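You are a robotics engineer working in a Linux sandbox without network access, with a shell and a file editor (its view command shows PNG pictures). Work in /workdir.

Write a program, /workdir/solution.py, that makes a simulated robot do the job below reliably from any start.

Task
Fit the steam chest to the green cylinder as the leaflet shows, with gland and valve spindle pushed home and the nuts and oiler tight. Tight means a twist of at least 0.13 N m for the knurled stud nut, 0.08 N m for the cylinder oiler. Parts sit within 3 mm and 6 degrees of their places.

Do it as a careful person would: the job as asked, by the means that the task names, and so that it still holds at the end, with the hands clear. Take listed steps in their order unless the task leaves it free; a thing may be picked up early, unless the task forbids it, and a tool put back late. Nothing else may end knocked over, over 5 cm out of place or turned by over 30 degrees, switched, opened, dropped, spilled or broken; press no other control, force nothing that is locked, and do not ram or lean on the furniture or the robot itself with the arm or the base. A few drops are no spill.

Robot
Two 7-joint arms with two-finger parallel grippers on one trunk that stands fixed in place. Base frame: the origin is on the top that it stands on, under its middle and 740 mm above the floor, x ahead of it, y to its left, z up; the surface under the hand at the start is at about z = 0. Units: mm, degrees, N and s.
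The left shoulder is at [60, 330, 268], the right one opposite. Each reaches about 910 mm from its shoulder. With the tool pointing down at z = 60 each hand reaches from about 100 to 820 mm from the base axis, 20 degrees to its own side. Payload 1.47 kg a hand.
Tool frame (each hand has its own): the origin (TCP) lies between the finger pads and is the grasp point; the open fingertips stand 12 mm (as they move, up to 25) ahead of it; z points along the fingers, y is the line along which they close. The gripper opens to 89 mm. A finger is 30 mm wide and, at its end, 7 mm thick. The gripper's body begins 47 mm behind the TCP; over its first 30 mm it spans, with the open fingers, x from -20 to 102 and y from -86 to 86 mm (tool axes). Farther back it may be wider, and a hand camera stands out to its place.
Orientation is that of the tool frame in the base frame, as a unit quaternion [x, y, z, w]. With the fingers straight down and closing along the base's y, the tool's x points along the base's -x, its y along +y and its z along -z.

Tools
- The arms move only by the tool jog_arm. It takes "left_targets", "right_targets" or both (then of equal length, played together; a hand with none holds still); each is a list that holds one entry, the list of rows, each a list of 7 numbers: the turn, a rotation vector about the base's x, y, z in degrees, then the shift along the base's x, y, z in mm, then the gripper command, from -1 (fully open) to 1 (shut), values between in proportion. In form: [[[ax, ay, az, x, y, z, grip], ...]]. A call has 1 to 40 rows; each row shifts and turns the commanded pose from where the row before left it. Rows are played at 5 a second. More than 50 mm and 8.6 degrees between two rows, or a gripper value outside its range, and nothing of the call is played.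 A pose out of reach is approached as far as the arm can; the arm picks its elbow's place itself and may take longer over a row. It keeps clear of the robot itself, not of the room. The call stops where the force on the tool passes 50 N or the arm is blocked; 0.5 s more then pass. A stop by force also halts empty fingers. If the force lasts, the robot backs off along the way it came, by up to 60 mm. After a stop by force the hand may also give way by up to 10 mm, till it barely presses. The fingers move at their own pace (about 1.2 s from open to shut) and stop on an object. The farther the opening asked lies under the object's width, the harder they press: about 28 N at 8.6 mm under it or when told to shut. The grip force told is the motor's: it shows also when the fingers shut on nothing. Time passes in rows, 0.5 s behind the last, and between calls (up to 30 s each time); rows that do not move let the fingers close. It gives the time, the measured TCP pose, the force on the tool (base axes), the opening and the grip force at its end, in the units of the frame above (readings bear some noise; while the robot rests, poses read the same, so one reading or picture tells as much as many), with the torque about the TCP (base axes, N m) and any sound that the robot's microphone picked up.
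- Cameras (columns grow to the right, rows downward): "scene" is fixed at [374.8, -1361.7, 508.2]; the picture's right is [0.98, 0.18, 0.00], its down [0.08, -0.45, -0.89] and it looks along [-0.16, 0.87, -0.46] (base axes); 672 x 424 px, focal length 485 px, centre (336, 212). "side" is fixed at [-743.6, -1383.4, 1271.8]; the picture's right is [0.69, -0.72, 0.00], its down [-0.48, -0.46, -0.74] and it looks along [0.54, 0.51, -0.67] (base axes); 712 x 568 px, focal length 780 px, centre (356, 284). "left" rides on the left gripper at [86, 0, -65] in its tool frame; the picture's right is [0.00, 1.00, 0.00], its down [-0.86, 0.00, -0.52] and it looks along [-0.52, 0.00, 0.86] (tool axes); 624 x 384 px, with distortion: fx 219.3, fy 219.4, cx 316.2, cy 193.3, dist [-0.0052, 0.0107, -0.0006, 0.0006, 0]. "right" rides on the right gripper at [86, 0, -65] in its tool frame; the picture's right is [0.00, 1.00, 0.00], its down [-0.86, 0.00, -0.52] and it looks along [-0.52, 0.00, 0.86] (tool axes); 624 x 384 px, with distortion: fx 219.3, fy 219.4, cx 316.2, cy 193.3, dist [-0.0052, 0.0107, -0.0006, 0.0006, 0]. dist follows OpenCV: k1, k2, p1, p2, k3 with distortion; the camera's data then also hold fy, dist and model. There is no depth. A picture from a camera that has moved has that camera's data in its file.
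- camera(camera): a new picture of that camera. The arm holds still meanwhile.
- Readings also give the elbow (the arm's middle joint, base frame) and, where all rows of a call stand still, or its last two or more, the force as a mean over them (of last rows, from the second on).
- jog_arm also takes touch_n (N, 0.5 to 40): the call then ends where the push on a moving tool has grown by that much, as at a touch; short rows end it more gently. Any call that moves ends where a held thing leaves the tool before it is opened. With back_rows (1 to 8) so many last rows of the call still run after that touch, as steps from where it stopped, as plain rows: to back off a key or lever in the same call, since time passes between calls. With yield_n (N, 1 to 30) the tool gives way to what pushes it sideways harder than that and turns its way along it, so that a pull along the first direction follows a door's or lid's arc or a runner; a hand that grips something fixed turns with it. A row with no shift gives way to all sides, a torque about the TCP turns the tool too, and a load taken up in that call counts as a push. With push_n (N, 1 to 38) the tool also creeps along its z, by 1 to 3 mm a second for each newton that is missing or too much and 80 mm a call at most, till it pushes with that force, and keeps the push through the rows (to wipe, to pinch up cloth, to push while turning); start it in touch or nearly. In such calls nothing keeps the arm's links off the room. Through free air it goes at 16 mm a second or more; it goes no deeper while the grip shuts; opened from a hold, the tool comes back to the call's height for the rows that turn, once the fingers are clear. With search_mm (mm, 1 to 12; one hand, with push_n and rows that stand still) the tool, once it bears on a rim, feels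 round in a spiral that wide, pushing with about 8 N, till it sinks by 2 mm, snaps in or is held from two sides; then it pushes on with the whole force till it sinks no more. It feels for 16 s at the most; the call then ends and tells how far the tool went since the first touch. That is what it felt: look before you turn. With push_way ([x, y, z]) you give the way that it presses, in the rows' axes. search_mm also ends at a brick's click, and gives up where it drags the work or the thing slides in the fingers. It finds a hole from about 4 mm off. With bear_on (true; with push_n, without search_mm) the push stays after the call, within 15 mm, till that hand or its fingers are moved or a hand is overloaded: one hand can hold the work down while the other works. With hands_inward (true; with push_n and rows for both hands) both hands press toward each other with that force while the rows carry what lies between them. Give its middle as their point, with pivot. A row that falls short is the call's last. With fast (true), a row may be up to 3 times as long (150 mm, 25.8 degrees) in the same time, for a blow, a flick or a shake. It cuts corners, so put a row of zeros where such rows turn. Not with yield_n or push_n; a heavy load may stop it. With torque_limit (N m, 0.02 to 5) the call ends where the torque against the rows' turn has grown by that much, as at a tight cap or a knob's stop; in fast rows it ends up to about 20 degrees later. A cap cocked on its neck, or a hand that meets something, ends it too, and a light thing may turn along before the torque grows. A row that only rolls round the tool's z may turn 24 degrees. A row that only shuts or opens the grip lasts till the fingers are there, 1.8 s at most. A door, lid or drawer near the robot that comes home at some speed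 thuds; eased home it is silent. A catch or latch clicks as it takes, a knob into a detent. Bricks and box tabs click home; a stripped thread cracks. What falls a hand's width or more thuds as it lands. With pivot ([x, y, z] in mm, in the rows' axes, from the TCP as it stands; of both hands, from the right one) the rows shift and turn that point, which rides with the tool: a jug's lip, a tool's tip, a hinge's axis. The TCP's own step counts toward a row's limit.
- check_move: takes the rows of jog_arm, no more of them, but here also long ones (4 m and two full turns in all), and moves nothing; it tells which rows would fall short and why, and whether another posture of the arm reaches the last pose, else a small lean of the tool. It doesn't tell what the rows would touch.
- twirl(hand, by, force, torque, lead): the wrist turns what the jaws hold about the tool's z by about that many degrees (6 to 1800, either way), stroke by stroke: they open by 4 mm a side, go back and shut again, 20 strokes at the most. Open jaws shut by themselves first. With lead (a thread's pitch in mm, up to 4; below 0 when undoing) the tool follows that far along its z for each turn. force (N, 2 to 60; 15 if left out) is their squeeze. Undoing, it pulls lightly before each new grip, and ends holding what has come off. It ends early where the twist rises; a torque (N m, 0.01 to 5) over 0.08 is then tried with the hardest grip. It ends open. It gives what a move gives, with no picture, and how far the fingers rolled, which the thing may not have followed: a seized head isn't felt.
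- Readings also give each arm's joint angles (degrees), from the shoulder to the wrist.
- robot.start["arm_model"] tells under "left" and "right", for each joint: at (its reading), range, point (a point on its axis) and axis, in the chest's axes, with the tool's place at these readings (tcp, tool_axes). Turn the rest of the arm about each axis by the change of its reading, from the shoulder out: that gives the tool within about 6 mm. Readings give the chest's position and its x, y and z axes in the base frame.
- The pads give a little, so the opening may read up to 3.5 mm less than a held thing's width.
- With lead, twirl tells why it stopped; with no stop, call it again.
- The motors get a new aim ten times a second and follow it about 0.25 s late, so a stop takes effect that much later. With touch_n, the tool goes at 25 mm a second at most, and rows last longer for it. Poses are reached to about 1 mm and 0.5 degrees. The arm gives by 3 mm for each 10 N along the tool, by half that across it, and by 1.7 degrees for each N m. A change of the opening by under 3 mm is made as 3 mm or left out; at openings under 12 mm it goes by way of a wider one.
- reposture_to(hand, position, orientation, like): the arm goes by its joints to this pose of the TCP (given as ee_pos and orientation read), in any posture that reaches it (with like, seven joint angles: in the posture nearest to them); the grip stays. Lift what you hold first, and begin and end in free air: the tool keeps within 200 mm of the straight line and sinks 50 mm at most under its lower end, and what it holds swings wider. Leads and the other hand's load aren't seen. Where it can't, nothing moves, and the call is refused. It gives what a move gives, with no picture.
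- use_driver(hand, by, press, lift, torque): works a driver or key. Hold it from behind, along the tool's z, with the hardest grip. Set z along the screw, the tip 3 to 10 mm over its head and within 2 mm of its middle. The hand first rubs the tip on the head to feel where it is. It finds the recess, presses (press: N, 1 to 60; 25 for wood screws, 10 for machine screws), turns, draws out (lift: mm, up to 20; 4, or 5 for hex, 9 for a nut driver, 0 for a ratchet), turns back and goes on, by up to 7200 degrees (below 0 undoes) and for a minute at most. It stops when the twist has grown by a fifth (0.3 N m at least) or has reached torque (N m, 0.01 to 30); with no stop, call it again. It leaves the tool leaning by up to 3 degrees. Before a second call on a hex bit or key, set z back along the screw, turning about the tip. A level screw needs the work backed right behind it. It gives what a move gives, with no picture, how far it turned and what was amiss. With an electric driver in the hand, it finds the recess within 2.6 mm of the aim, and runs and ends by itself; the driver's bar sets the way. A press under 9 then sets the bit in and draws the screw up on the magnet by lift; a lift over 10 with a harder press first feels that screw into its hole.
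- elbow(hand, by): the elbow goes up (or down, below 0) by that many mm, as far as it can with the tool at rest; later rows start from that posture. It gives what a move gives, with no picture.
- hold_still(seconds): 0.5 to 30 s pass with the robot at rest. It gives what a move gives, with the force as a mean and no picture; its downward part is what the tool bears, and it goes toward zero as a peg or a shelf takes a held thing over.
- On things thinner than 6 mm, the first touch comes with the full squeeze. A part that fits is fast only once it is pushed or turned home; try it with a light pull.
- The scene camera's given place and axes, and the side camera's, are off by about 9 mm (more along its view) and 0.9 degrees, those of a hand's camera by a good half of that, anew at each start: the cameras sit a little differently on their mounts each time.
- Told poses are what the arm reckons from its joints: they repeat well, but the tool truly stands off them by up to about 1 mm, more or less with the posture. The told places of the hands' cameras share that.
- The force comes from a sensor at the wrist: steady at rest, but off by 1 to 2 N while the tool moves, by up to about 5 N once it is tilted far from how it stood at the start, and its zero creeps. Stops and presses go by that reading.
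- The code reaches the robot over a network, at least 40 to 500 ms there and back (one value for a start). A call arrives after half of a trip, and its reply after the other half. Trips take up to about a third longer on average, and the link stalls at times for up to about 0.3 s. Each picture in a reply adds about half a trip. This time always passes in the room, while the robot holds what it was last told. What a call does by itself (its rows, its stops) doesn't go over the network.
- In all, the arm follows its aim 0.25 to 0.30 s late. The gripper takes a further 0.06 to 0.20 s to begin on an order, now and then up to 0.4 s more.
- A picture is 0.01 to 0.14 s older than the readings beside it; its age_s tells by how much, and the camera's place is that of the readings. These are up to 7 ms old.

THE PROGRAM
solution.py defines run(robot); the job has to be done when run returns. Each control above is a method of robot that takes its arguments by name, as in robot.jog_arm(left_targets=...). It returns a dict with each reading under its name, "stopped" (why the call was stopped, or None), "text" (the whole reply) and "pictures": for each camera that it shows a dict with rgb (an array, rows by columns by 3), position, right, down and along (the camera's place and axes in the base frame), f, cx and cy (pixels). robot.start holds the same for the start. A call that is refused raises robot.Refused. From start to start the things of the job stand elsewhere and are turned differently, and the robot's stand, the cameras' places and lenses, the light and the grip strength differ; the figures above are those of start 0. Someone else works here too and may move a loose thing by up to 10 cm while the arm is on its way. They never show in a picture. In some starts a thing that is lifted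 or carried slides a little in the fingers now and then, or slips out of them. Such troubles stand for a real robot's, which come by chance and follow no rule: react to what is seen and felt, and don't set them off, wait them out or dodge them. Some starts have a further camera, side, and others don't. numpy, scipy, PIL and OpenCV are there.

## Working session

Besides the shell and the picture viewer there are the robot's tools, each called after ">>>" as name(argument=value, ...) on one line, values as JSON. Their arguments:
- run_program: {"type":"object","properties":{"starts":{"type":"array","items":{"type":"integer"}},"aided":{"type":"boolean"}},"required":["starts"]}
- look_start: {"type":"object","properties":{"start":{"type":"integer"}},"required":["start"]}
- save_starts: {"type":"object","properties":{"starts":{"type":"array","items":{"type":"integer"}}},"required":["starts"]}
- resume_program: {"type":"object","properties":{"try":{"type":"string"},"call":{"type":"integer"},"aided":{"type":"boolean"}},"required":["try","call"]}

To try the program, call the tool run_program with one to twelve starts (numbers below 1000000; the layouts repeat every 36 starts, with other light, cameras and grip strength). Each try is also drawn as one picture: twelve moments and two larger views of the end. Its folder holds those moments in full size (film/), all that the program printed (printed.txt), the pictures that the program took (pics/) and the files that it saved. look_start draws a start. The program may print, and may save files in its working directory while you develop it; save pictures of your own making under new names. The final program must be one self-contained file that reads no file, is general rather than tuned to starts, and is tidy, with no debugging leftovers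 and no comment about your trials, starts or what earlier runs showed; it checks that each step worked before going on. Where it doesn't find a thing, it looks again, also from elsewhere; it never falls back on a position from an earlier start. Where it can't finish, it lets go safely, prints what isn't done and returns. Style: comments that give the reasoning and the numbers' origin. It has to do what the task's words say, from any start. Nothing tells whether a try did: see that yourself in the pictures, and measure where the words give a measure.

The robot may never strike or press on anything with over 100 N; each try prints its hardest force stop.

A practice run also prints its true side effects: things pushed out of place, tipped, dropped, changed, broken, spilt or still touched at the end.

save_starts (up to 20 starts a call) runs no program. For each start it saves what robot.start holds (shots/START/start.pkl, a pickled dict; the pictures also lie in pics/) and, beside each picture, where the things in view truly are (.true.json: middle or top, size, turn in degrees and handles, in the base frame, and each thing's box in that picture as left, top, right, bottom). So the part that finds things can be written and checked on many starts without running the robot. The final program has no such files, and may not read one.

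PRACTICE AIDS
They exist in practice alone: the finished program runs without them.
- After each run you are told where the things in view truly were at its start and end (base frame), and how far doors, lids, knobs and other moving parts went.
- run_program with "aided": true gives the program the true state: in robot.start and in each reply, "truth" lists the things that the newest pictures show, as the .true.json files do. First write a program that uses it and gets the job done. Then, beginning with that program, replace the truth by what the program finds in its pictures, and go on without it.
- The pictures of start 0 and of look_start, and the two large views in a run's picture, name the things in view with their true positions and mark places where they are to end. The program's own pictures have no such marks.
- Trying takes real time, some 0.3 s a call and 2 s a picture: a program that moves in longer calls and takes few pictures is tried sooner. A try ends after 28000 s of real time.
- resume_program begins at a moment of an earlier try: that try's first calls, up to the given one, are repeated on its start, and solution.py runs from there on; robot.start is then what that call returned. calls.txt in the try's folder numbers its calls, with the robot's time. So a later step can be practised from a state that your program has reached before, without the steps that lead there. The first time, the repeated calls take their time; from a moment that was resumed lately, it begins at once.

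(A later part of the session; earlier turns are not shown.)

```bash
cd /workdir; cat src/g_steps.py
```

```text
# ------------------------------------------------------------------------------------------
# The assembly
# ------------------------------------------------------------------------------------------
def any_yaw(place, step):
    return [pose(place, yaw) for yaw in range(0, 360, step)]


def any_roll(place):
    return [pose(place, roll=roll) for roll in range(0, 360, 60)]


# A step of the leaflet, in the cylinder's frame. The part goes to one of its seats along way,
# from lead mm before it, where it is still 4 to 6 mm clear. It counts as fitted within slack of
# its seat. One that is screwed on goes the last mm on a thread, until it takes the twist.
Step = collections.namedtuple("Step", "name kind seats way lead slack thread pitch twist",
                              defaults=(0, 0, 0))
STEPS = [
    Step("the first gasket", "gasket", any_yaw(78 * Z, 180), -Z, 56, (2, 2, 1.5)),
    # The chest's window leaves the valve 1 mm on either side.
    Step("the slide valve", "valve", any_yaw(78 * Z, 180), -Z, 8, (1.3, 0.9, 1.5)),
    Step("the chest", "chest", [pose(80 * Z)], -Z, 54, (2, 2, 1.5)),
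    Step("the gland", "gland", any_roll((48, 0, 93)), -X, 18, (2.5, 2.5, 2.5)),
    Step("the valve spindle", "spindle", any_roll((62, 0, 93)), -X, 110, (3, 2.5, 2.5)),
    Step("the second gasket", "gasket", any_yaw(106 * Z, 180), -Z, 28, (2, 2, 2)),
    Step("the cover", "cover", any_yaw(108 * Z, 180), -Z, 26, (2, 2, 2)),
    # The twists are 0.03 to 0.04 N m over those asked for, as the wrist's reading scatters by 0.02.
    *(Step(f"nut {number}", "nut", any_yaw(stud + 116 * Z, 30), -Z, 18, (2.5, 2.5, 2), 5, 0.8, 0.16)
      for number, stud in enumerate(STUDS, 1)),
    Step("the oiler", "oiler", any_yaw(126 * Z, 30), -Z, 12, (2.5, 2.5, 2), 3.5, 1.0, 0.12),
]


class Job(Bench):
    # ---- where a part stands, compared with its seat -------------------------------------
    def offset(self, part, step):
        """The seat nearest to a part, and the part's shift and angle from it. A part with many
        seats is round, and may stand turned any way about its axis."""
        at = inv(self.cylinder.pose) @ part.pose
        seat = min(step.seats, key=lambda seat: norm(difference(seat, at)[1]))
        shift, degrees = difference(seat, at)
        return seat, shift, norm(np.cross(degrees, step.way) if len(step.seats) > 2 else degrees)

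    def seated(self, part, step, more_slack=0):
        _, shift, angle = self.offset(part, step)
        beyond = np.clip(shift @ step.way, 0, 2)        # it can't be: that is the camera's error
        return (np.abs(shift - beyond * step.way) - more_slack < step.slack).all() and angle < 4

    def on_its_way(self, part, step):
        """Whether a part is on its studs or in its bore, so that it can't be lifted away."""
        _, shift, angle = self.offset(part, step)
        return step.kind != "valve" and angle < 10 and norm(np.cross(shift, step.way)) < 4 \
            and -4 < -shift @ step.way < step.lead - 5

    def look_at_seat(self, arm, seat, grip, then=()):
        """A picture with the seat under the camera and any load out of the line of sight. The
        hand is turned as it is for fitting, so that the arm's errors are much the same."""
        at = self.cylinder.pose @ seat
        tool = rigid((at @ grip)[:3, :3], at[:3, 3]) @ pose((-45, 0, -80))
        self.go(arm, self.clear_of_ground(arm, tool), then)
        return arm.look()

    def measure_at_seat(self, view, part, step):
        """Find a part at its seat or on the way there; returns whether it shows. Only the valve
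        has no guide, and can be far off sideways."""
        seat, others = self.offset(part, step)[0], self.things()
        x, y, z = self.cylinder.pose[:3, :3].T
        way, reach = self.cylinder.pose[:3, :3] @ step.way, min(step.lead - 5, 30) / 2
        part.pose = self.cylinder.pose @ seat
        if step.kind == "valve":
            view.scan(part, lattice((x, 18, 0.5), (y, 5, 0.5)), lattice((z, 6, 2)), others)
            spread = [1, 1, 0.3, 0.3, 0.3, 1.5]
        else:
            view.scan(part, lattice((way, reach, 0.5), (y, 0.5, 0.5)) - reach * way, [ORIGIN], others)
            spread = [0.7, 0.7, 0.7, 1, 1, 1]
        fit_edges([view], {part: spread}, others, reaches=(2, 1.5))
        edges = view.support(part, others)
        colours = likeness(view, part, view.unhidden([view.arm.holding] * bool(view.arm.holding)))
        note("seated", part.kind, *self.offset(part, step)[1:], round(edges, 2), round(colours, 2))
        return edges > 0.45 and edges + colours > 0.9

    def in_place(self, part, step, first_views=(), more_slack=0):
        """Whether one of two looks shows a part in its place."""
        sides = heading(self.cylinder.pose[:, 0]) + np.array([0, 45, -45, 90, -90])
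        for view in itertools.islice(itertools.chain(first_views,
                                                     self.views_of(part.centre, sides)), 2):
            self.measure_assembly(view)
            part.lost = not self.measure_at_seat(view, part, step)
            if not part.lost and self.seated(part, step, more_slack):
                return True
        return False

    # ---- bringing a part to its seat -----------------------------------------------------
    def tool_before(self, arm, step, seat, distance):
        """Where the tool is when its load is that far from its seat."""
        return self.cylinder.pose @ pose(-distance * step.way) @ seat @ inv(arm.in_hand)

    def distance_left(self, arm, step, seat):
        return float((seat - inv(self.cylinder.pose) @ arm.tool @ arm.in_hand)[:3, 3] @ step.way)

    def take_aim(self, arm, step, seat):
        """Carry the load to the start of its way, measuring it and the assembly as it nears."""
        view = self.look_at_seat(arm, seat, inv(arm.in_hand), [
            self.tool_before(arm, step, seat, distance) for distance in (step.lead, 0)])
        for again in (step.way[2] == 0, False):     # a level way starts far from that view
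            self.measure_load(view)
            self.measure_assembly(view)
            start = self.tool_before(arm, step, seat, step.lead)
            arm.move(moved(start, max(arm.aim[2, 3] - start[2, 3], 0) * Z), step=20)
            arm.way_out = start
            if not arm.move(start, step=5, touch_n=5):
                arm.true_up(start)
            if not again:
                break
            view = arm.look()

    def slide_in(self, arm, step, seat, stop):
        """Advance the load at 6 mm a second until it bears, or is stop mm from its seat. The
        play on the studs is 0.7 mm and the arm is no truer than that, so a part often catches;
        from there on it is steered by feel alone. Returns whether it got there."""
        way, zero = self.cylinder.pose[:3, :3] @ step.way, arm.wrench
        left, catches = self.distance_left(arm, step, seat), 0
        for _ in range(12):
            before = left
            arm.shift((left - (stop or -2)) * way, step=1.2, touch_n=3, touching=True)
            arm.relax(zero, way)
            left = self.distance_left(arm, step, seat)
            note("slide", step.kind, round(left, 1), (arm.wrench - zero).ravel())
            catches = catches + 1 if left > before - 1 else 1
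            # The distance is good to 2 mm or so; in doubt, a part is there if it goes no farther.
            arrived = left < stop + (1.8 if catches == 1 else 3.5)
            if arrived or catches > 4:
                break
            # Before it has entered, a part may be farther off than its play.
            arm.wiggle(way, 1.4 + 0.4 * (catches - 1) * (left > step.lead - 8))
            arm.relax(zero, way)
        if arrived and step.way[2] == 0:
            # Push it home, with half of the force that would shift the cylinder. Then ease
            # off, or it would spring back when let go.
            arm.press([arm.aim] * 6, 6, way)
            arm.shift(0.3 * min((arm.force - zero[0]) @ way, 0) * way, touching=True)
            note("eased", round(self.distance_left(arm, step, seat), 1), (arm.wrench - zero).ravel())
        return arrived

    def insert(self, plan, step, seat):
        """Bring the held part to its seat, or to the start of its thread."""
        arm = plan.arm
        for _ in range(3):
            if arm.way_out is None:
                self.take_aim(arm, step, seat)
            if self.slide_in(arm, step, seat, step.thread or plan.lift):
                return
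            self.withdraw(arm)
        raise Setback(f"the {step.kind} catches on its way in")

    def screw_down(self, plan, step, seat):
        """Turn the part between the fingers until it takes the twist twice running."""
        arm, planned, tight = plan.arm, inv(plan.grip), 0
        shift, degrees = difference(arm.in_hand, planned)
        arm.holding = arm.way_out = None
        if norm(shift) > 2 or norm(degrees[:2]) > 2:
            # It has slid in the fingers, which have to turn about its axis.
            part_at, arm.in_hand = arm.tool @ arm.in_hand, planned
            arm.grip(plan.opening)
            arm.move(part_at @ plan.grip, step=2, angle=2, touch_n=6, touching=True)
        for _ in range(8):
            # The fingers follow the pitch even if the part does not. They must not come to rub
            # on the cover, which would pass for the twist.
            left = self.distance_left(arm, step, seat)
            if left < 0:
                arm.shift((0.5 - left) * Z, touching=True)
            tight = tight + 1 if arm.twirl(1200, step.twist, step.pitch) else 0
            note("twirl", round(self.distance_left(arm, step, seat), 1), tight)
            if tight == 2:
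                return
        raise Setback(f"the {step.kind} does not get tight")

    def bring(self, part, step):
        """Take a part, fit it and let go. Returns a view of it."""
        seats = [self.offset(part, step)[0]] if self.on_its_way(part, step) else step.seats
        plan, seat = self.fetch(part, [pose(-part.miss) @ at for at in seats], step.twist > 0)
        arm = plan.arm
        if not self.on_its_way(part, step):
            self.lift(arm)
            self.insert(plan, step, seat)
        elif self.distance_left(arm, step, seat) > (step.thread or plan.lift) + 1:
            arm.way_out = self.tool_before(arm, step, seat, step.lead)
            self.insert(plan, step, seat)
        if step.twist:
            self.screw_down(plan, step, seat)
        self.let_go(arm)
        part.pose, arm.opening = self.cylinder.pose @ seat, FULL_OPENING
        return self.look_at_seat(arm, seat, plan.grip)

    def push_home(self, part, step):
        """Push the gland or the spindle in with the edge of the shut fingers, whose tips reach
        5 mm below its axis. Returns a view of it."""
        seat, out = step.seats[0], max(self.offset(part, step)[1][0], 0)
        end = part.shape.corners[:, 0].max()
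        grips = [tool_pose((end + 15, 0, tip_reach(0) - 5), yaw) for yaw in (180, 0)]
        for arm, grip in sorted(itertools.product(self.arms, grips), key=lambda option: (
                option[0].strain(self.cylinder.pose @ seat @ option[1]) + 40 * option[0].parked)):
            self.use(arm)
            arm.opening, arm.in_hand = 0, inv(grip)
            start, home = (self.tool_before(arm, step, seat, d) for d in (out + 8, 0))
            if arm.travel(moved(start, 30 * Z), self.ground(), [start, home]):
                if not arm.move(start, step=4, touch_n=5):
                    self.slide_in(arm, step, seat, 0)
                arm.shift(4 * self.cylinder.pose[:3, 0], step=2, touching=True)
                arm.shift(30 * Z, step=10, touching=True)
                arm.opening = FULL_OPENING
                return self.look_at_seat(arm, seat, grip)
        raise Setback(f"neither arm can get at the {step.kind}")

    # ---- the job as a whole --------------------------------------------------------------
    def unfit(self, part):
        self.fitted.remove(part)
        self.parts.append(part)
        part.step = None

    def review(self):
        """Nothing holds the valve, or the gland without the spindle, so they may be knocked out
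        of place. Then what has been fitted since is taken off again."""
        for part in self.fitted:
            last = part is self.fitted[-1]
            if (part.kind == "valve" or part.kind == "gland" and last) \
                    and not self.in_place(part, part.step, more_slack=0 if last else 1):
                while self.fitted[-1] is not part:
                    top, step = self.fitted[-1], self.fitted[-1].step
                    self.unfit(top)
                    arm = self.fetch(top, [self.offset(top, step)[0]], False)[0].arm
                    arm.way_out = moved(arm.aim, -step.lead * self.cylinder.pose[:3, :3] @ step.way)
                    self.clear_hands()
                self.unfit(part)
                raise Setback(f"the {part.kind} has been knocked out of place")

    def fit(self, step, again):
        part, views = self.choose(step.kind), []
        # The second gasket can't be picked off the chest, so it is the last chance for a review.
        if not perched(part) and (len(self.fitted) == 5 or len(self.fitted) < 5 and again):
            self.review()
        if step.way[2] == 0 and self.on_its_way(part, step):
            views = [self.push_home(part, step)]
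        elif step.twist or not self.seated(part, step):
            views = [self.bring(part, step)]
        if not self.in_place(part, step, views):
            if step.kind == "valve" and views and not part.lost:
                # The same grip would err the same way, so the next try allows for most of it.
                part.miss = np.clip(part.miss + 0.7 * self.offset(part, step)[1], -2, 2) * (1, 1, 0)
            raise Setback(f"the {step.kind} is not in its place")
        self.parts.remove(part)
        self.fitted.append(part)
        part.step = step
        if step is STEPS[-1]:
            # The gland and the spindle are only pushed in, and can work out while the nuts are
            # tightened. So the spindle, whose head bears on the gland, is pushed home once more.
            spindle = self.fitted[4]
            self.unfit(spindle)
            self.in_place(spindle, STEPS[4])

    def undone(self):
        return [step for step in STEPS if not any(part.step is step for part in self.fitted)]

    def work(self, errors):
        """Go through the steps. After a setback the hands are cleared, and the step is taken up
        again from what is seen then, ten times at the most."""
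        setbacks, trouble = collections.Counter(), False
        while self.undone() and max(setbacks.values(), default=0) < 10:
            step = self.undone()[0]
            note("=====", len(self.fitted) + 1, step.name)
            try:
                if trouble:
                    self.clear_hands()
                if not self.ready:
                    self.set_up()
                self.fit(step, setbacks[step.name] > 0)
                trouble = False
            except errors as error:
                print(f"Setback with {step.name}: {error}.")
                note("SETBACK", error)
                setbacks[step.name] += 1
                trouble = True


def run(robot):
    job, errors = Job(robot), (Setback, robot.Refused)
    job.work(errors)
    for tidy_up in (job.clear_hands, *(functools.partial(job.park, arm) for arm in job.arms)):
        try:
            tidy_up()
        except errors as error:
            print(f"While clearing the hands: {error}.")
    undone = ", ".join(step.name for step in job.undone())
    print(f"Not fitted: {undone}." if undone else "The steam chest is fitted.")
```

```bash
cd /workdir; cat src/f_job.py
```

```text
# ------------------------------------------------------------------------------------------
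# Knowing where things are, and moving them about
# ------------------------------------------------------------------------------------------
class Bench:
    """The two arms, and what is known of the things before them."""

    def __init__(self, robot):
        self.left, self.right = self.arms = [Arm(robot, "left"), Arm(robot, "right")]
        self.columns = [Thing("column", pose(arm.shoulder * (1, 1, 0))) for arm in self.arms] \
            + [Thing("mast", pose())]
        self.cylinder = None
        self.fitted = []        # the parts on it, in the leaflet's order
        self.parts = []         # all others
        self.stands = []        # the gaskets' rack and the spindle's rest
        self.heights = None     # of the leaflet and the other kits
        self.ready = self.bore_known = False
        self.searches = 0

    def assembly(self):
        return [self.cylinder] * bool(self.cylinder) + self.fitted

    def loose(self, kind=None):
        """The parts that are known to lie somewhere."""
        return [part for part in self.parts if kind in (None, part.kind) and not part.lost
                and not any(part is arm.holding for arm in self.arms)]

    def things(self, without=None):
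        return [thing for thing in self.assembly() + self.loose() + self.stands
                if thing is not without]

    def ground(self, without=None, columns=False):
        return Ground(self.things(without) + self.columns * columns, self.heights)

    def park(self, arm):
        """Out to the arm's own side, clear of the other arm wherever that may work."""
        side = np.sign(arm.shoulder[1])
        if not arm.parked:
            arm.opening = FULL_OPENING
            self.go(arm, tool_pose((160, 690 * side, 300), 180 + 60 * side))
            arm.parked = True

    def use(self, arm):
        self.park(self.left if arm is self.right else self.right)

    def go(self, arm, goal, then=()):
        if not arm.travel(goal, self.ground(), then):
            raise Setback(f"the {arm.side} arm finds no way")

    def clear_of_ground(self, arm, tool, room=10):
        """A tool pose, raised if need be until the hand and its load have that much room."""
        sink = self.ground().room(apply(tool, arm.body()), room)
        return moved(tool, max(0, room - sink) * Z)

    # ---- taking stock --------------------------------------------------------------------
    def survey(self, x=330, z=250):
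        """Pictures of the whole mat from above, every 230 mm. The kit lies within about half
        a metre of the cylinder, which stands before the robot."""
        views, middle = [], self.cylinder and self.cylinder.pose[1, 3]
        for arm, side in ((self.left, 1), (self.right, -1)):
            for y in side * np.array([115, 345, 575, 805]):
                far = abs(y) > 400 and side > 0 if middle is None else abs(y - middle) > 600
                self.use(arm)
                arm.opening = FULL_OPENING
                if not far and arm.travel(tool_pose((x, y, z), 180 + 90 * side, -20), self.ground()):
                    views.append(arm.look())
                    for cylinder in find(views[-1], ["cylinder"]) if middle is None else ():
                        middle = cylinder.pose[1, 3] if cylinder.score > 1.3 else None
        return views

    def take_stock(self, views, as_laid_out):
        """The loose parts are those that the views show best, as many as the kit has left.
        Earlier ones that they don't show make up the number."""
        found, assembly = [], self.assembly()
        for view in views:
            for part in find(view, list(HOLDS), assembly, as_laid_out):
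                part.score += 0.4 * share_in_sight(view, part, assembly) \
                    - norm(part.centre - view.camera[:3, 3]) / 1500
                if abs(part.centre[1] - self.cylinder.pose[1, 3]) < 620:
                    found.append(part)
        found, earlier = best_apart(found), [] if as_laid_out else self.parts
        earlier = [part for part in earlier if not any(
            other.kind == part.kind and overlap(part, other) for other in found)]
        self.parts, self.bore_known = [], False
        for part in found + sorted(earlier, key=lambda p: not (p.lost or perched(p))):
            if sum(other.kind == part.kind for other in self.fitted + self.parts) < COUNTS[part.kind]:
                self.parts.append(part)
        self.stands = [] if as_laid_out else self.stands
        for part in self.parts:
            if on_stand(part) and (as_laid_out or not any(overlap(s, part) for s in self.stands)):
                part.stand = Thing(STANDS[part.kind], part.pose)
                self.stands.append(part.stand)
        heights = map_the_rest(views, self.things())
        self.heights = heights if as_laid_out else np.minimum(self.heights, heights)

    def set_up(self):
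        """Find the cylinder and the parts, and calibrate both cameras on them."""
        views = []
        for x in (330, 220, 420):
            views += self.survey(x)
            if self.cylinder is None:
                found = best_apart([thing for view in views for thing in find(view, ["cylinder"])])
                if not found:
                    continue
                self.cylinder = found[0]
                self.cylinder.pose = found[0].pose @ pose(yaw=90 - 90 * rod_end(views, found[0]))
                self.take_stock(views, True)
            for arm in (self.right, self.left):
                views += [] if arm.calibrated else self.calibrate(arm)
            self.take_stock(views, True)
            if len(self.parts) == sum(COUNTS.values()) - 1:
                break
        if self.cylinder is None:
            raise Setback("the cylinder is nowhere to be seen")
        self.ready = True

    def calibrate(self, arm):
        """Calibrate on the cylinder or, if that is far from this arm, on one of the plates.
        Returns the views taken."""
        def awkwardness(thing):
            return abs(norm((thing.pose[:3, 3] - arm.shoulder)[:2]) - 400) \
                - 150 * (thing is self.cylinder)

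        self.use(arm)
        plates = [part for part in self.loose() if part.kind in ("gasket", "chest", "cover")]
        for anchor in sorted([self.cylinder] + plates, key=awkwardness):
            views, away = [], heading(anchor.pose[:3, 3] - arm.shoulder)
            for yaw, aside in ((90, -40), (90, 40), (180, 0), (270, 0)):
                z = 160 if anchor is self.cylinder else anchor.centre[2] + 100
                tool = tool_pose((*anchor.pose[:2, 3], z), away + yaw) @ pose((-10, aside, 0))
                if arm.travel(self.clear_of_ground(arm, tool), self.ground()):
                    views.append(arm.look())
            before, copy = arm.mount_error, anchor.at(anchor.pose)
            if len(views) >= 3 and calibrate(views, copy) > 0.55:
                anchor.pose, arm.calibrated = copy.pose, True
                return views
            arm.mount_error = before
        raise Setback(f"the {arm.side} camera could not be calibrated")

    # ---- looking closely -----------------------------------------------------------------
    def measure_assembly(self, view):
        """Fit the cylinder, and the parts on it within their play. It stands loose, so it is
        searched for farther off if it is not where it was."""
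        cylinder, riders, held = self.cylinder, self.fitted, view.arm.holding
        others, before = self.things() + [held] * bool(held), [t.pose for t in self.assembly()]
        if len(view.visible_edges(cylinder, others, riders)[0]) < 50:
            return
        spreads = {cylinder: [1.5, 1.5, 0.7, 0.1, 0.1, 0.7],
                   **{part: [0.3, 0.3, 0.1, 0.1, 0.1, 0.3] for part in riders}}
        for reach, spacing, turns, enough in ((4, 0.5, (1.5, 0.75), 0.4), (110, 2, (21, 3), 0.6)):
            carry(cylinder, riders, pose((*cylinder.pose[:2, 3], 0), heading(cylinder.pose[:, 0])))
            view.scan(cylinder, lattice((X, reach, spacing), (Y, reach, spacing)),
                      lattice((Z, *turns)), others, riders)
            fit_edges([view], spreads, others)
            note("assembly", ps(cylinder.pose), round(view.support(cylinder, others, riders), 2), len(view.visible_edges(cylinder, others, riders)[0]))
            if view.support(cylinder, others, riders) > enough:
                return
            for thing, at in zip(self.assembly(), before):
                thing.pose = at

    def now_lies(self, part, at):
        """Note a part's pose. As long as it lies as it was laid out, that shows its stand's."""
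        if norm(np.r_[difference(part.pose, at)]) > 15:
            part.stand, part.failed_grips = None, []
        part.pose, part.lost = at, False
        if part.stand:
            part.stand.pose = at

    def notice(self, view, wanted):
        """Follow up the loose parts around the wanted one: they may have been moved. Returns
        whether the view shows the wanted one."""
        if perched(wanted):
            self.measure_assembly(view)
        known, seen = self.assembly(), []
        unhidden = view.unhidden(known)
        for part in self.loose():
            if norm(part.centre - wanted.centre) < 150 and share_in_sight(view, part, known) > 0.5:
                copy = part.at(part.pose)
                sharpen(view, copy, known)
                colours, edges = likeness(view, copy, unhidden), view.support(copy, known)
                if colours + edges > 1.45 or edges > (0.5 if perched(part) else 0.85):
                    self.now_lies(part, copy.pose)
                    seen.append(part)
        missed = [part for part in self.loose() if part not in seen and not perched(part)
                  and norm(part.centre - wanted.centre) < 260]
        for found in find(view, sorted({part.kind for part in missed}), known + seen):
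            same = [part for part in self.parts if part.kind == found.kind and part not in seen]
            part = min(same, key=lambda p: norm(p.centre - found.centre), default=None)
            if part in missed and norm(part.centre - found.centre) < 150 and (
                    found.score > 1.3 or part is wanted and overlap(part, found)):
                self.now_lies(part, found.pose)
                self.bore_known &= part.kind != "chest"
                seen.append(part)
        for chest in seen:
            end = bore_end(view, chest, known + self.loose()) if chest.kind == "chest" else 0
            if end:
                chest.pose, self.bore_known = chest.pose @ pose(yaw=90 - 90 * end), True
        return wanted in seen

    def views_of(self, point, sides):
        """Pictures of a point, each from one of the sides (headings from it to the camera),
        taken by whichever arm gets there more easily."""
        options = []
        for arm, side, lean in itertools.product(self.arms, sides, (0, -20, 20)):
            # The camera is then 200 mm away, and looks down at 50 degrees.
            tool = tool_pose(point, side + 180, lean) @ pose((40, 0, -90))
            options.append((arm.strain(tool) + 0.5 * abs(lean) + 40 * arm.parked, len(options),
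                            arm, side, tool))
        done = []
        for strain, _, arm, side, tool in sorted(options):
            if strain < np.inf and side not in done:
                self.use(arm)
                arm.opening = FULL_OPENING
                if arm.travel(self.clear_of_ground(arm, tool), self.ground()):
                    done.append(side)
                    yield arm.look()

    def look_for(self, part):
        """Look from three sides at where a part was last known to be, and failing that over
        the whole mat. Each search takes other sides than the one before."""
        self.searches += 1
        sides, place = 35 * self.searches + np.array([0, 90, 180, 270]), part.centre
        if part.lost:
            # It may have come to lie on top of anything near, so the hand stays above that.
            place[2] = self.ground().height(place, 35) + 15
        for second_look in (False, True):
            views = []
            for view in itertools.islice(self.views_of(place, sides), 3):
                if not part.lost and self.notice(view, part):
                    return
                if not views and norm((place - self.cylinder.centre)[:2]) < 120:
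                    self.measure_assembly(view)
                views.append(view)
            part.lost, self.bore_known = True, self.bore_known and part.kind != "chest"
            found = make_out(views, part.kind, place, self.things()) if len(views) > 1 else None
            note("make_out", part.kind, found and (ps(found.pose), np.round(found.detail, 2), perched(found)))
            if found:
                self.now_lies(part, found.pose)
                if second_look or norm(found.centre - place) < 70:
                    return
            place, sides = found.centre if found else place * (1, 1, 0), sides + 45
            part.lost = True
        self.take_stock(self.survey((330, 220, 420)[self.searches % 3], 210), False)
        raise Setback(f"the {part.kind} is not where it was")

    def find_bore(self, chest):
        ends = heading(chest.pose[:, 0]) + np.array([0, 180, 35, 215, -35, 145])
        for view in self.views_of(chest.centre, ends):
            if not self.notice(view, chest):
                self.look_for(chest)
            if self.bore_known:
                return
        raise Setback("neither end of the chest could be seen")

    # ---- handling ------------------------------------------------------------------------
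    def pick_up(self, part, goals, screwed=False):
        """Close the fingers on a part so that it can be brought to one of the goals. Returns
        the plan, or None if no arm has such a grip."""
        out_of_reach, seen_by, seen_from = [], None, None
        for _ in range(6):
            if part.kind == "chest" and not self.bore_known:
                self.find_bore(part)
            for plan in plans(self.arms, part, goals, self.ground(part, True), screwed):
                arm, tool = plan.arm, part.pose @ plan.grip
                if not any(other is arm and norm(difference(at, tool)[1]) < 8
                           for other, at in out_of_reach):
                    self.use(arm)
                    arm.opening = plan.opening
                    if arm.travel(above(tool), self.ground(), [tool]):
                        break
                    out_of_reach.append((arm, tool))
            else:
                return None
            # The arm's errors change with its posture, so the last look is from about here.
            if arm is seen_by and norm(np.r_[difference(seen_from, arm.aim)]) < 35:
                self.grasp(plan, part)
                return plan
            seen_from = arm.aim
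            seen_by = arm if self.notice(arm.look(), part) else self.look_for(part)
        raise Setback(f"the {part.kind} could not be made out from close by")

    def grasp(self, plan, part):
        """Come down on a part, and close the fingers."""
        arm, tool, width = plan.arm, part.pose @ plan.grip, plan.hold.width
        note("grasp", part.kind, plan.hold[:2], "pinch" * (plan.hold is PINCH), tp(tool), plan.lift)
        part.failed_grips.append((arm, tool))       # until it has worked
        if plan.hold is PINCH:
            # The fingertips advance by 2 mm as they close, which presses them to the ground.
            arm.move(above(tool, 4), step=4, touch_n=6)
            arm.move(above(tool, -5), step=1, touch_n=2, touching=True)
            there = arm.tool[2, 3] < tool[2, 3] + 1
        else:
            arm.move(tool, step=4, touch_n=6)
            there = norm(difference(arm.tool, tool)[0]) < 2.5
        if there:
            # The fingers press hardest from 8.6 mm under the width on.
            arm.grip(width - 10 if width > 24 else 0)
        if not there or not -4.5 < arm.width - width < 2:
            part.lost = True
            raise Setback(f"the fingers did not get hold of the {part.kind}")
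        arm.holding, arm.in_hand, arm.held_width = part, inv(plan.grip), arm.width
        arm.taken_from, part.stand = None if perched(part) else part.pose, None
        part.failed_grips.pop()

    @staticmethod
    def lift(arm):
        arm.shift(8 * Z, step=3)
        arm.shift(22 * Z, step=8)

    def measure_load(self, view):
        """Where the held part really is. It can slide between the pads and swing about the
        closing direction, but little else. Returns whether it could be made out."""
        arm, part = view.arm, view.arm.holding
        part.pose, others = view.tool @ arm.in_hand, self.assembly()
        x, y, z = view.tool[:3, :3].T
        back, pads = arm.in_hand[:3, :3].T, apply(inv(arm.in_hand), tip_reach(arm.width) * Z)
        motions = np.array([np.r_[size * back @ way, ORIGIN] for size, way in
                            ((1.5, X), (0.4, Y), (0.8, Z))]
                           + [np.r_[np.radians(size) * np.cross(pads, back @ way), size * back @ way]
                              for size, way in ((0.3, X), (0.8, Y), (0.4, Z))]).T
        view.scan(part, lattice((x, 3, 0.3), (y, 1.2, 0.3)), [ORIGIN], others)
        fit_edges([view], {part: motions}, others)
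        if view.support(part, others) < 0.5:
            part.pose = view.tool @ arm.in_hand
            view.scan(part, lattice((x, 12, 0.7), (z, 10, 1)), lattice((y, 24, 3)), others)
            fit_edges([view], {part: 2 * motions}, others)
            if view.support(part, others) < 0.4:
                return False
        arm.in_hand = inv(view.tool) @ part.pose
        return True

    @staticmethod
    def let_go(arm):
        """Open by 5 mm a side, and lift the hand off."""
        arm.holding = arm.way_out = None
        arm.grip(arm.width + 12)
        arm.move(above(arm.aim, 10), step=4, touching=True)
        arm.move(above(arm.aim, 35), step=15, touching=True)

    def put_down(self, arm, goal):
        """Set the held part down at a pose on the bench; False if the arm can't get there."""
        part, tool = arm.holding, goal @ inv(arm.in_hand)
        if not arm.travel(moved(tool, 30 * Z), self.ground(), [moved(tool, 10 * Z)]):
            return False
        seen = self.measure_load(arm.look())
        tool = goal @ inv(arm.in_hand)
        if not arm.move(moved(tool, 5 * Z), step=5, touch_n=6):
            arm.move(moved(tool, -2 * Z), step=1, touch_n=2, touching=True)
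        self.now_lies(part, goal)
        part.lost = not seen or arm.tool[2, 3] > tool[2, 3] + 3
        self.let_go(arm)
        return True

    def clear_hands(self):
        """After a setback, bring both hands out into free air. What one of them still holds is
        put back, or else on a free spot, or at worst on whatever is under it."""
        for arm in self.arms:
            part, arm.aim = arm.holding, arm.tool
            if not part and not arm.parked and self.ground().room(apply(arm.aim, arm.body()), 10) < 30:
                self.let_go(arm)
            if part and arm.way_out is not None:
                self.withdraw(arm)
            if part:
                as_held = moved(part.pose, -part.centre * (1, 1, 0)
                                - apply(part.pose, part.shape.corners)[:, 2].min() * Z)
                goals = [pose(spot, yaw) @ as_held for yaw in (0, 90, -90, 180)
                         for spot in self.free_spots(part)]
                if not any(goal is not None and self.put_down(arm, goal)
                           for goal in [arm.taken_from] + goals):
                    arm.shift((20 - arm.aim[2, 3]) * Z, step=4, touch_n=4, touching=True)
                    self.let_go(arm)
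                    part.lost = True
                part.lost |= perched(part)

    @staticmethod
    def withdraw(arm):
        """Take a part back along the way to its seat."""
        arm.move(arm.way_out, step=3, touch_n=10, touching=True)
        arm.way_out = None

    def crowding(self, part, spots):
        """For each spot, a cost for what would be in the hand's way if the part lay there."""
        ground, ways = self.ground(part), Shape.spokes(Z, 16)
        taken = np.max([ground.height(spots + r * way, 12)
                        for r in np.arange(0, part.shape.radius + 45, 12) for way in ways], 0)
        tall = np.max([ground.height(spots + r * way, 20) for r in (60, 100, 140) for way in ways], 0)
        columns = np.min([norm(spots - column.pose[:3, 3], axis=1) for column in self.columns], 0)
        return 20 * taken + 2 * tall + 3 * np.maximum(0, 290 - columns)

    def free_spots(self, part):
        """Three places with room for a part, near it and in easy reach of the arm that works
        at the cylinder."""
        spots = patch(range(200, 441, 20), self.cylinder.pose[1, 3] + np.arange(-300, 301, 20))
        cost, chosen = self.crowding(part, spots) + 0.5 * norm(spots - part.centre, axis=1), []
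        for spot in spots[np.argsort(cost)]:
            if len(chosen) < 3 and all(norm(spot - other) > 90 for other in chosen):
                chosen.append(spot)
        return chosen

    def rearrange(self, part):
        """Set a part down in the open, the right way up. If one move can't do that, tip it part
        of the way, or turn it so that the hand can come at it from the side of its top."""
        places = []
        for (number, spot), (resting, _), yaw in itertools.product(
                enumerate(self.free_spots(part)), RESTING[part.kind], range(0, 360, 45)):
            at = pose(spot, yaw) @ resting
            shift, degrees = difference(part.pose, at)
            if not on_stand(part.at(at)) and (norm(shift) > 60 or norm(degrees) > 40):
                wrist = spot + WRIST * unit(at[:3, 2] + 1.1 * Z)
                cost = 10 * number + min(100, *(arm.strain_at(wrist) for arm in self.arms))
                if at[2, 2] < 0.9:
                    cost += 150 + 50 * (angle_between(at[2, :3], part.pose[2, :3]) < 20)
                places.append((at, cost))
        plan = self.pick_up(part, places)
        if plan is None:
            return self.shove(part)
        self.lift(plan.arm)
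        if not self.put_down(plan.arm, plan.goal):
            raise Setback(f"the {plan.arm.side} arm finds no way")

    def shove(self, part):
        """Slide a part that the fingers can't get round some 60 mm into the open, with their
        shut tips."""
        ground, corners = self.ground(part, True), apply(part.pose, part.shape.corners)
        ways, options = Shape.spokes(Z, 12), []
        foot = np.r_[part.centre[:2], max(corners[:, 2].min(), 0)]
        for way, crowding in zip(ways, self.crowding(part, foot * (1, 1, 0) + 60 * ways)):
            behind = foot + (((corners - foot) @ way).min() - 22) * way
            if part.stand or ground.height(corners[:, None] + np.outer((20, 35, 50, 65), way)).max() \
                    > foot[2] + 1:
                continue
            for arm, yaw, lean in itertools.product(self.arms, range(0, 360, 30), (0, 20, -20)):
                tool = tool_pose(behind + (3 + 0.26 * abs(lean)) * Z, yaw, lean) @ pose(-tip_reach(0) * Z)
                options.append((0.2 * crowding + arm.strain(tool) + 0.3 * abs(lean) + 12 * arm.parked,
                                len(options), arm, tool, way))
        for cost, _, arm, tool, way in sorted(options):
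            if cost < np.inf and all(ground.room(apply(moved(tool, d * way), hand_shape(0).skin), 3) > 1
                                     for d in (0, 25, 50, 75)):
                self.use(arm)
                arm.opening = 0
                if arm.travel(above(tool), self.ground(), [tool, moved(tool, 75 * way)]):
                    note("shove", part.kind, tp(tool), way)
                    if not arm.move(tool, step=4, touch_n=5):
                        arm.shift(75 * way, step=4, touch_n=7)
                    pushed = max((arm.tool - tool)[:3, 3] @ way - 12, 0)
                    part.pose = moved(part.pose, pushed * way)
                    arm.move(above(moved(arm.aim, -5 * way)), step=10, touching=True)
                    return
        raise Setback(f"neither arm can get at the {part.kind}")

    def choose(self, kind):
        """The part of this kind to take next. One that has fallen may lie in the way, so it
        goes first."""
        for x in (330, 220, 420):
            if not any(part.kind == kind for part in self.parts):
                self.take_stock(self.survey(x, 210), False)
        part = min((part for part in self.parts if part.kind == kind), default=None,
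                   key=lambda p: (not p.lost, not perched(p), norm(p.centre - self.cylinder.centre)))
        if part is None:
            raise Setback(f"no {kind} is to be seen")
        if part.lost:
            self.look_for(part)
        return part

    def fetch(self, part, seats, screwed):
        """Close the fingers on a part, ready for one of the seats. Returns the plan and that seat."""
        goals = [(self.cylinder.pose @ seat, 0) for seat in seats]
        for _ in range(6):
            if part.lost:
                self.look_for(part)
            plan = self.pick_up(part, goals, screwed)
            if plan:
                return plan, inv(self.cylinder.pose) @ plan.goal
            self.rearrange(part)
        raise Setback(f"there is no grip from which the {part.kind} can be fitted")
```

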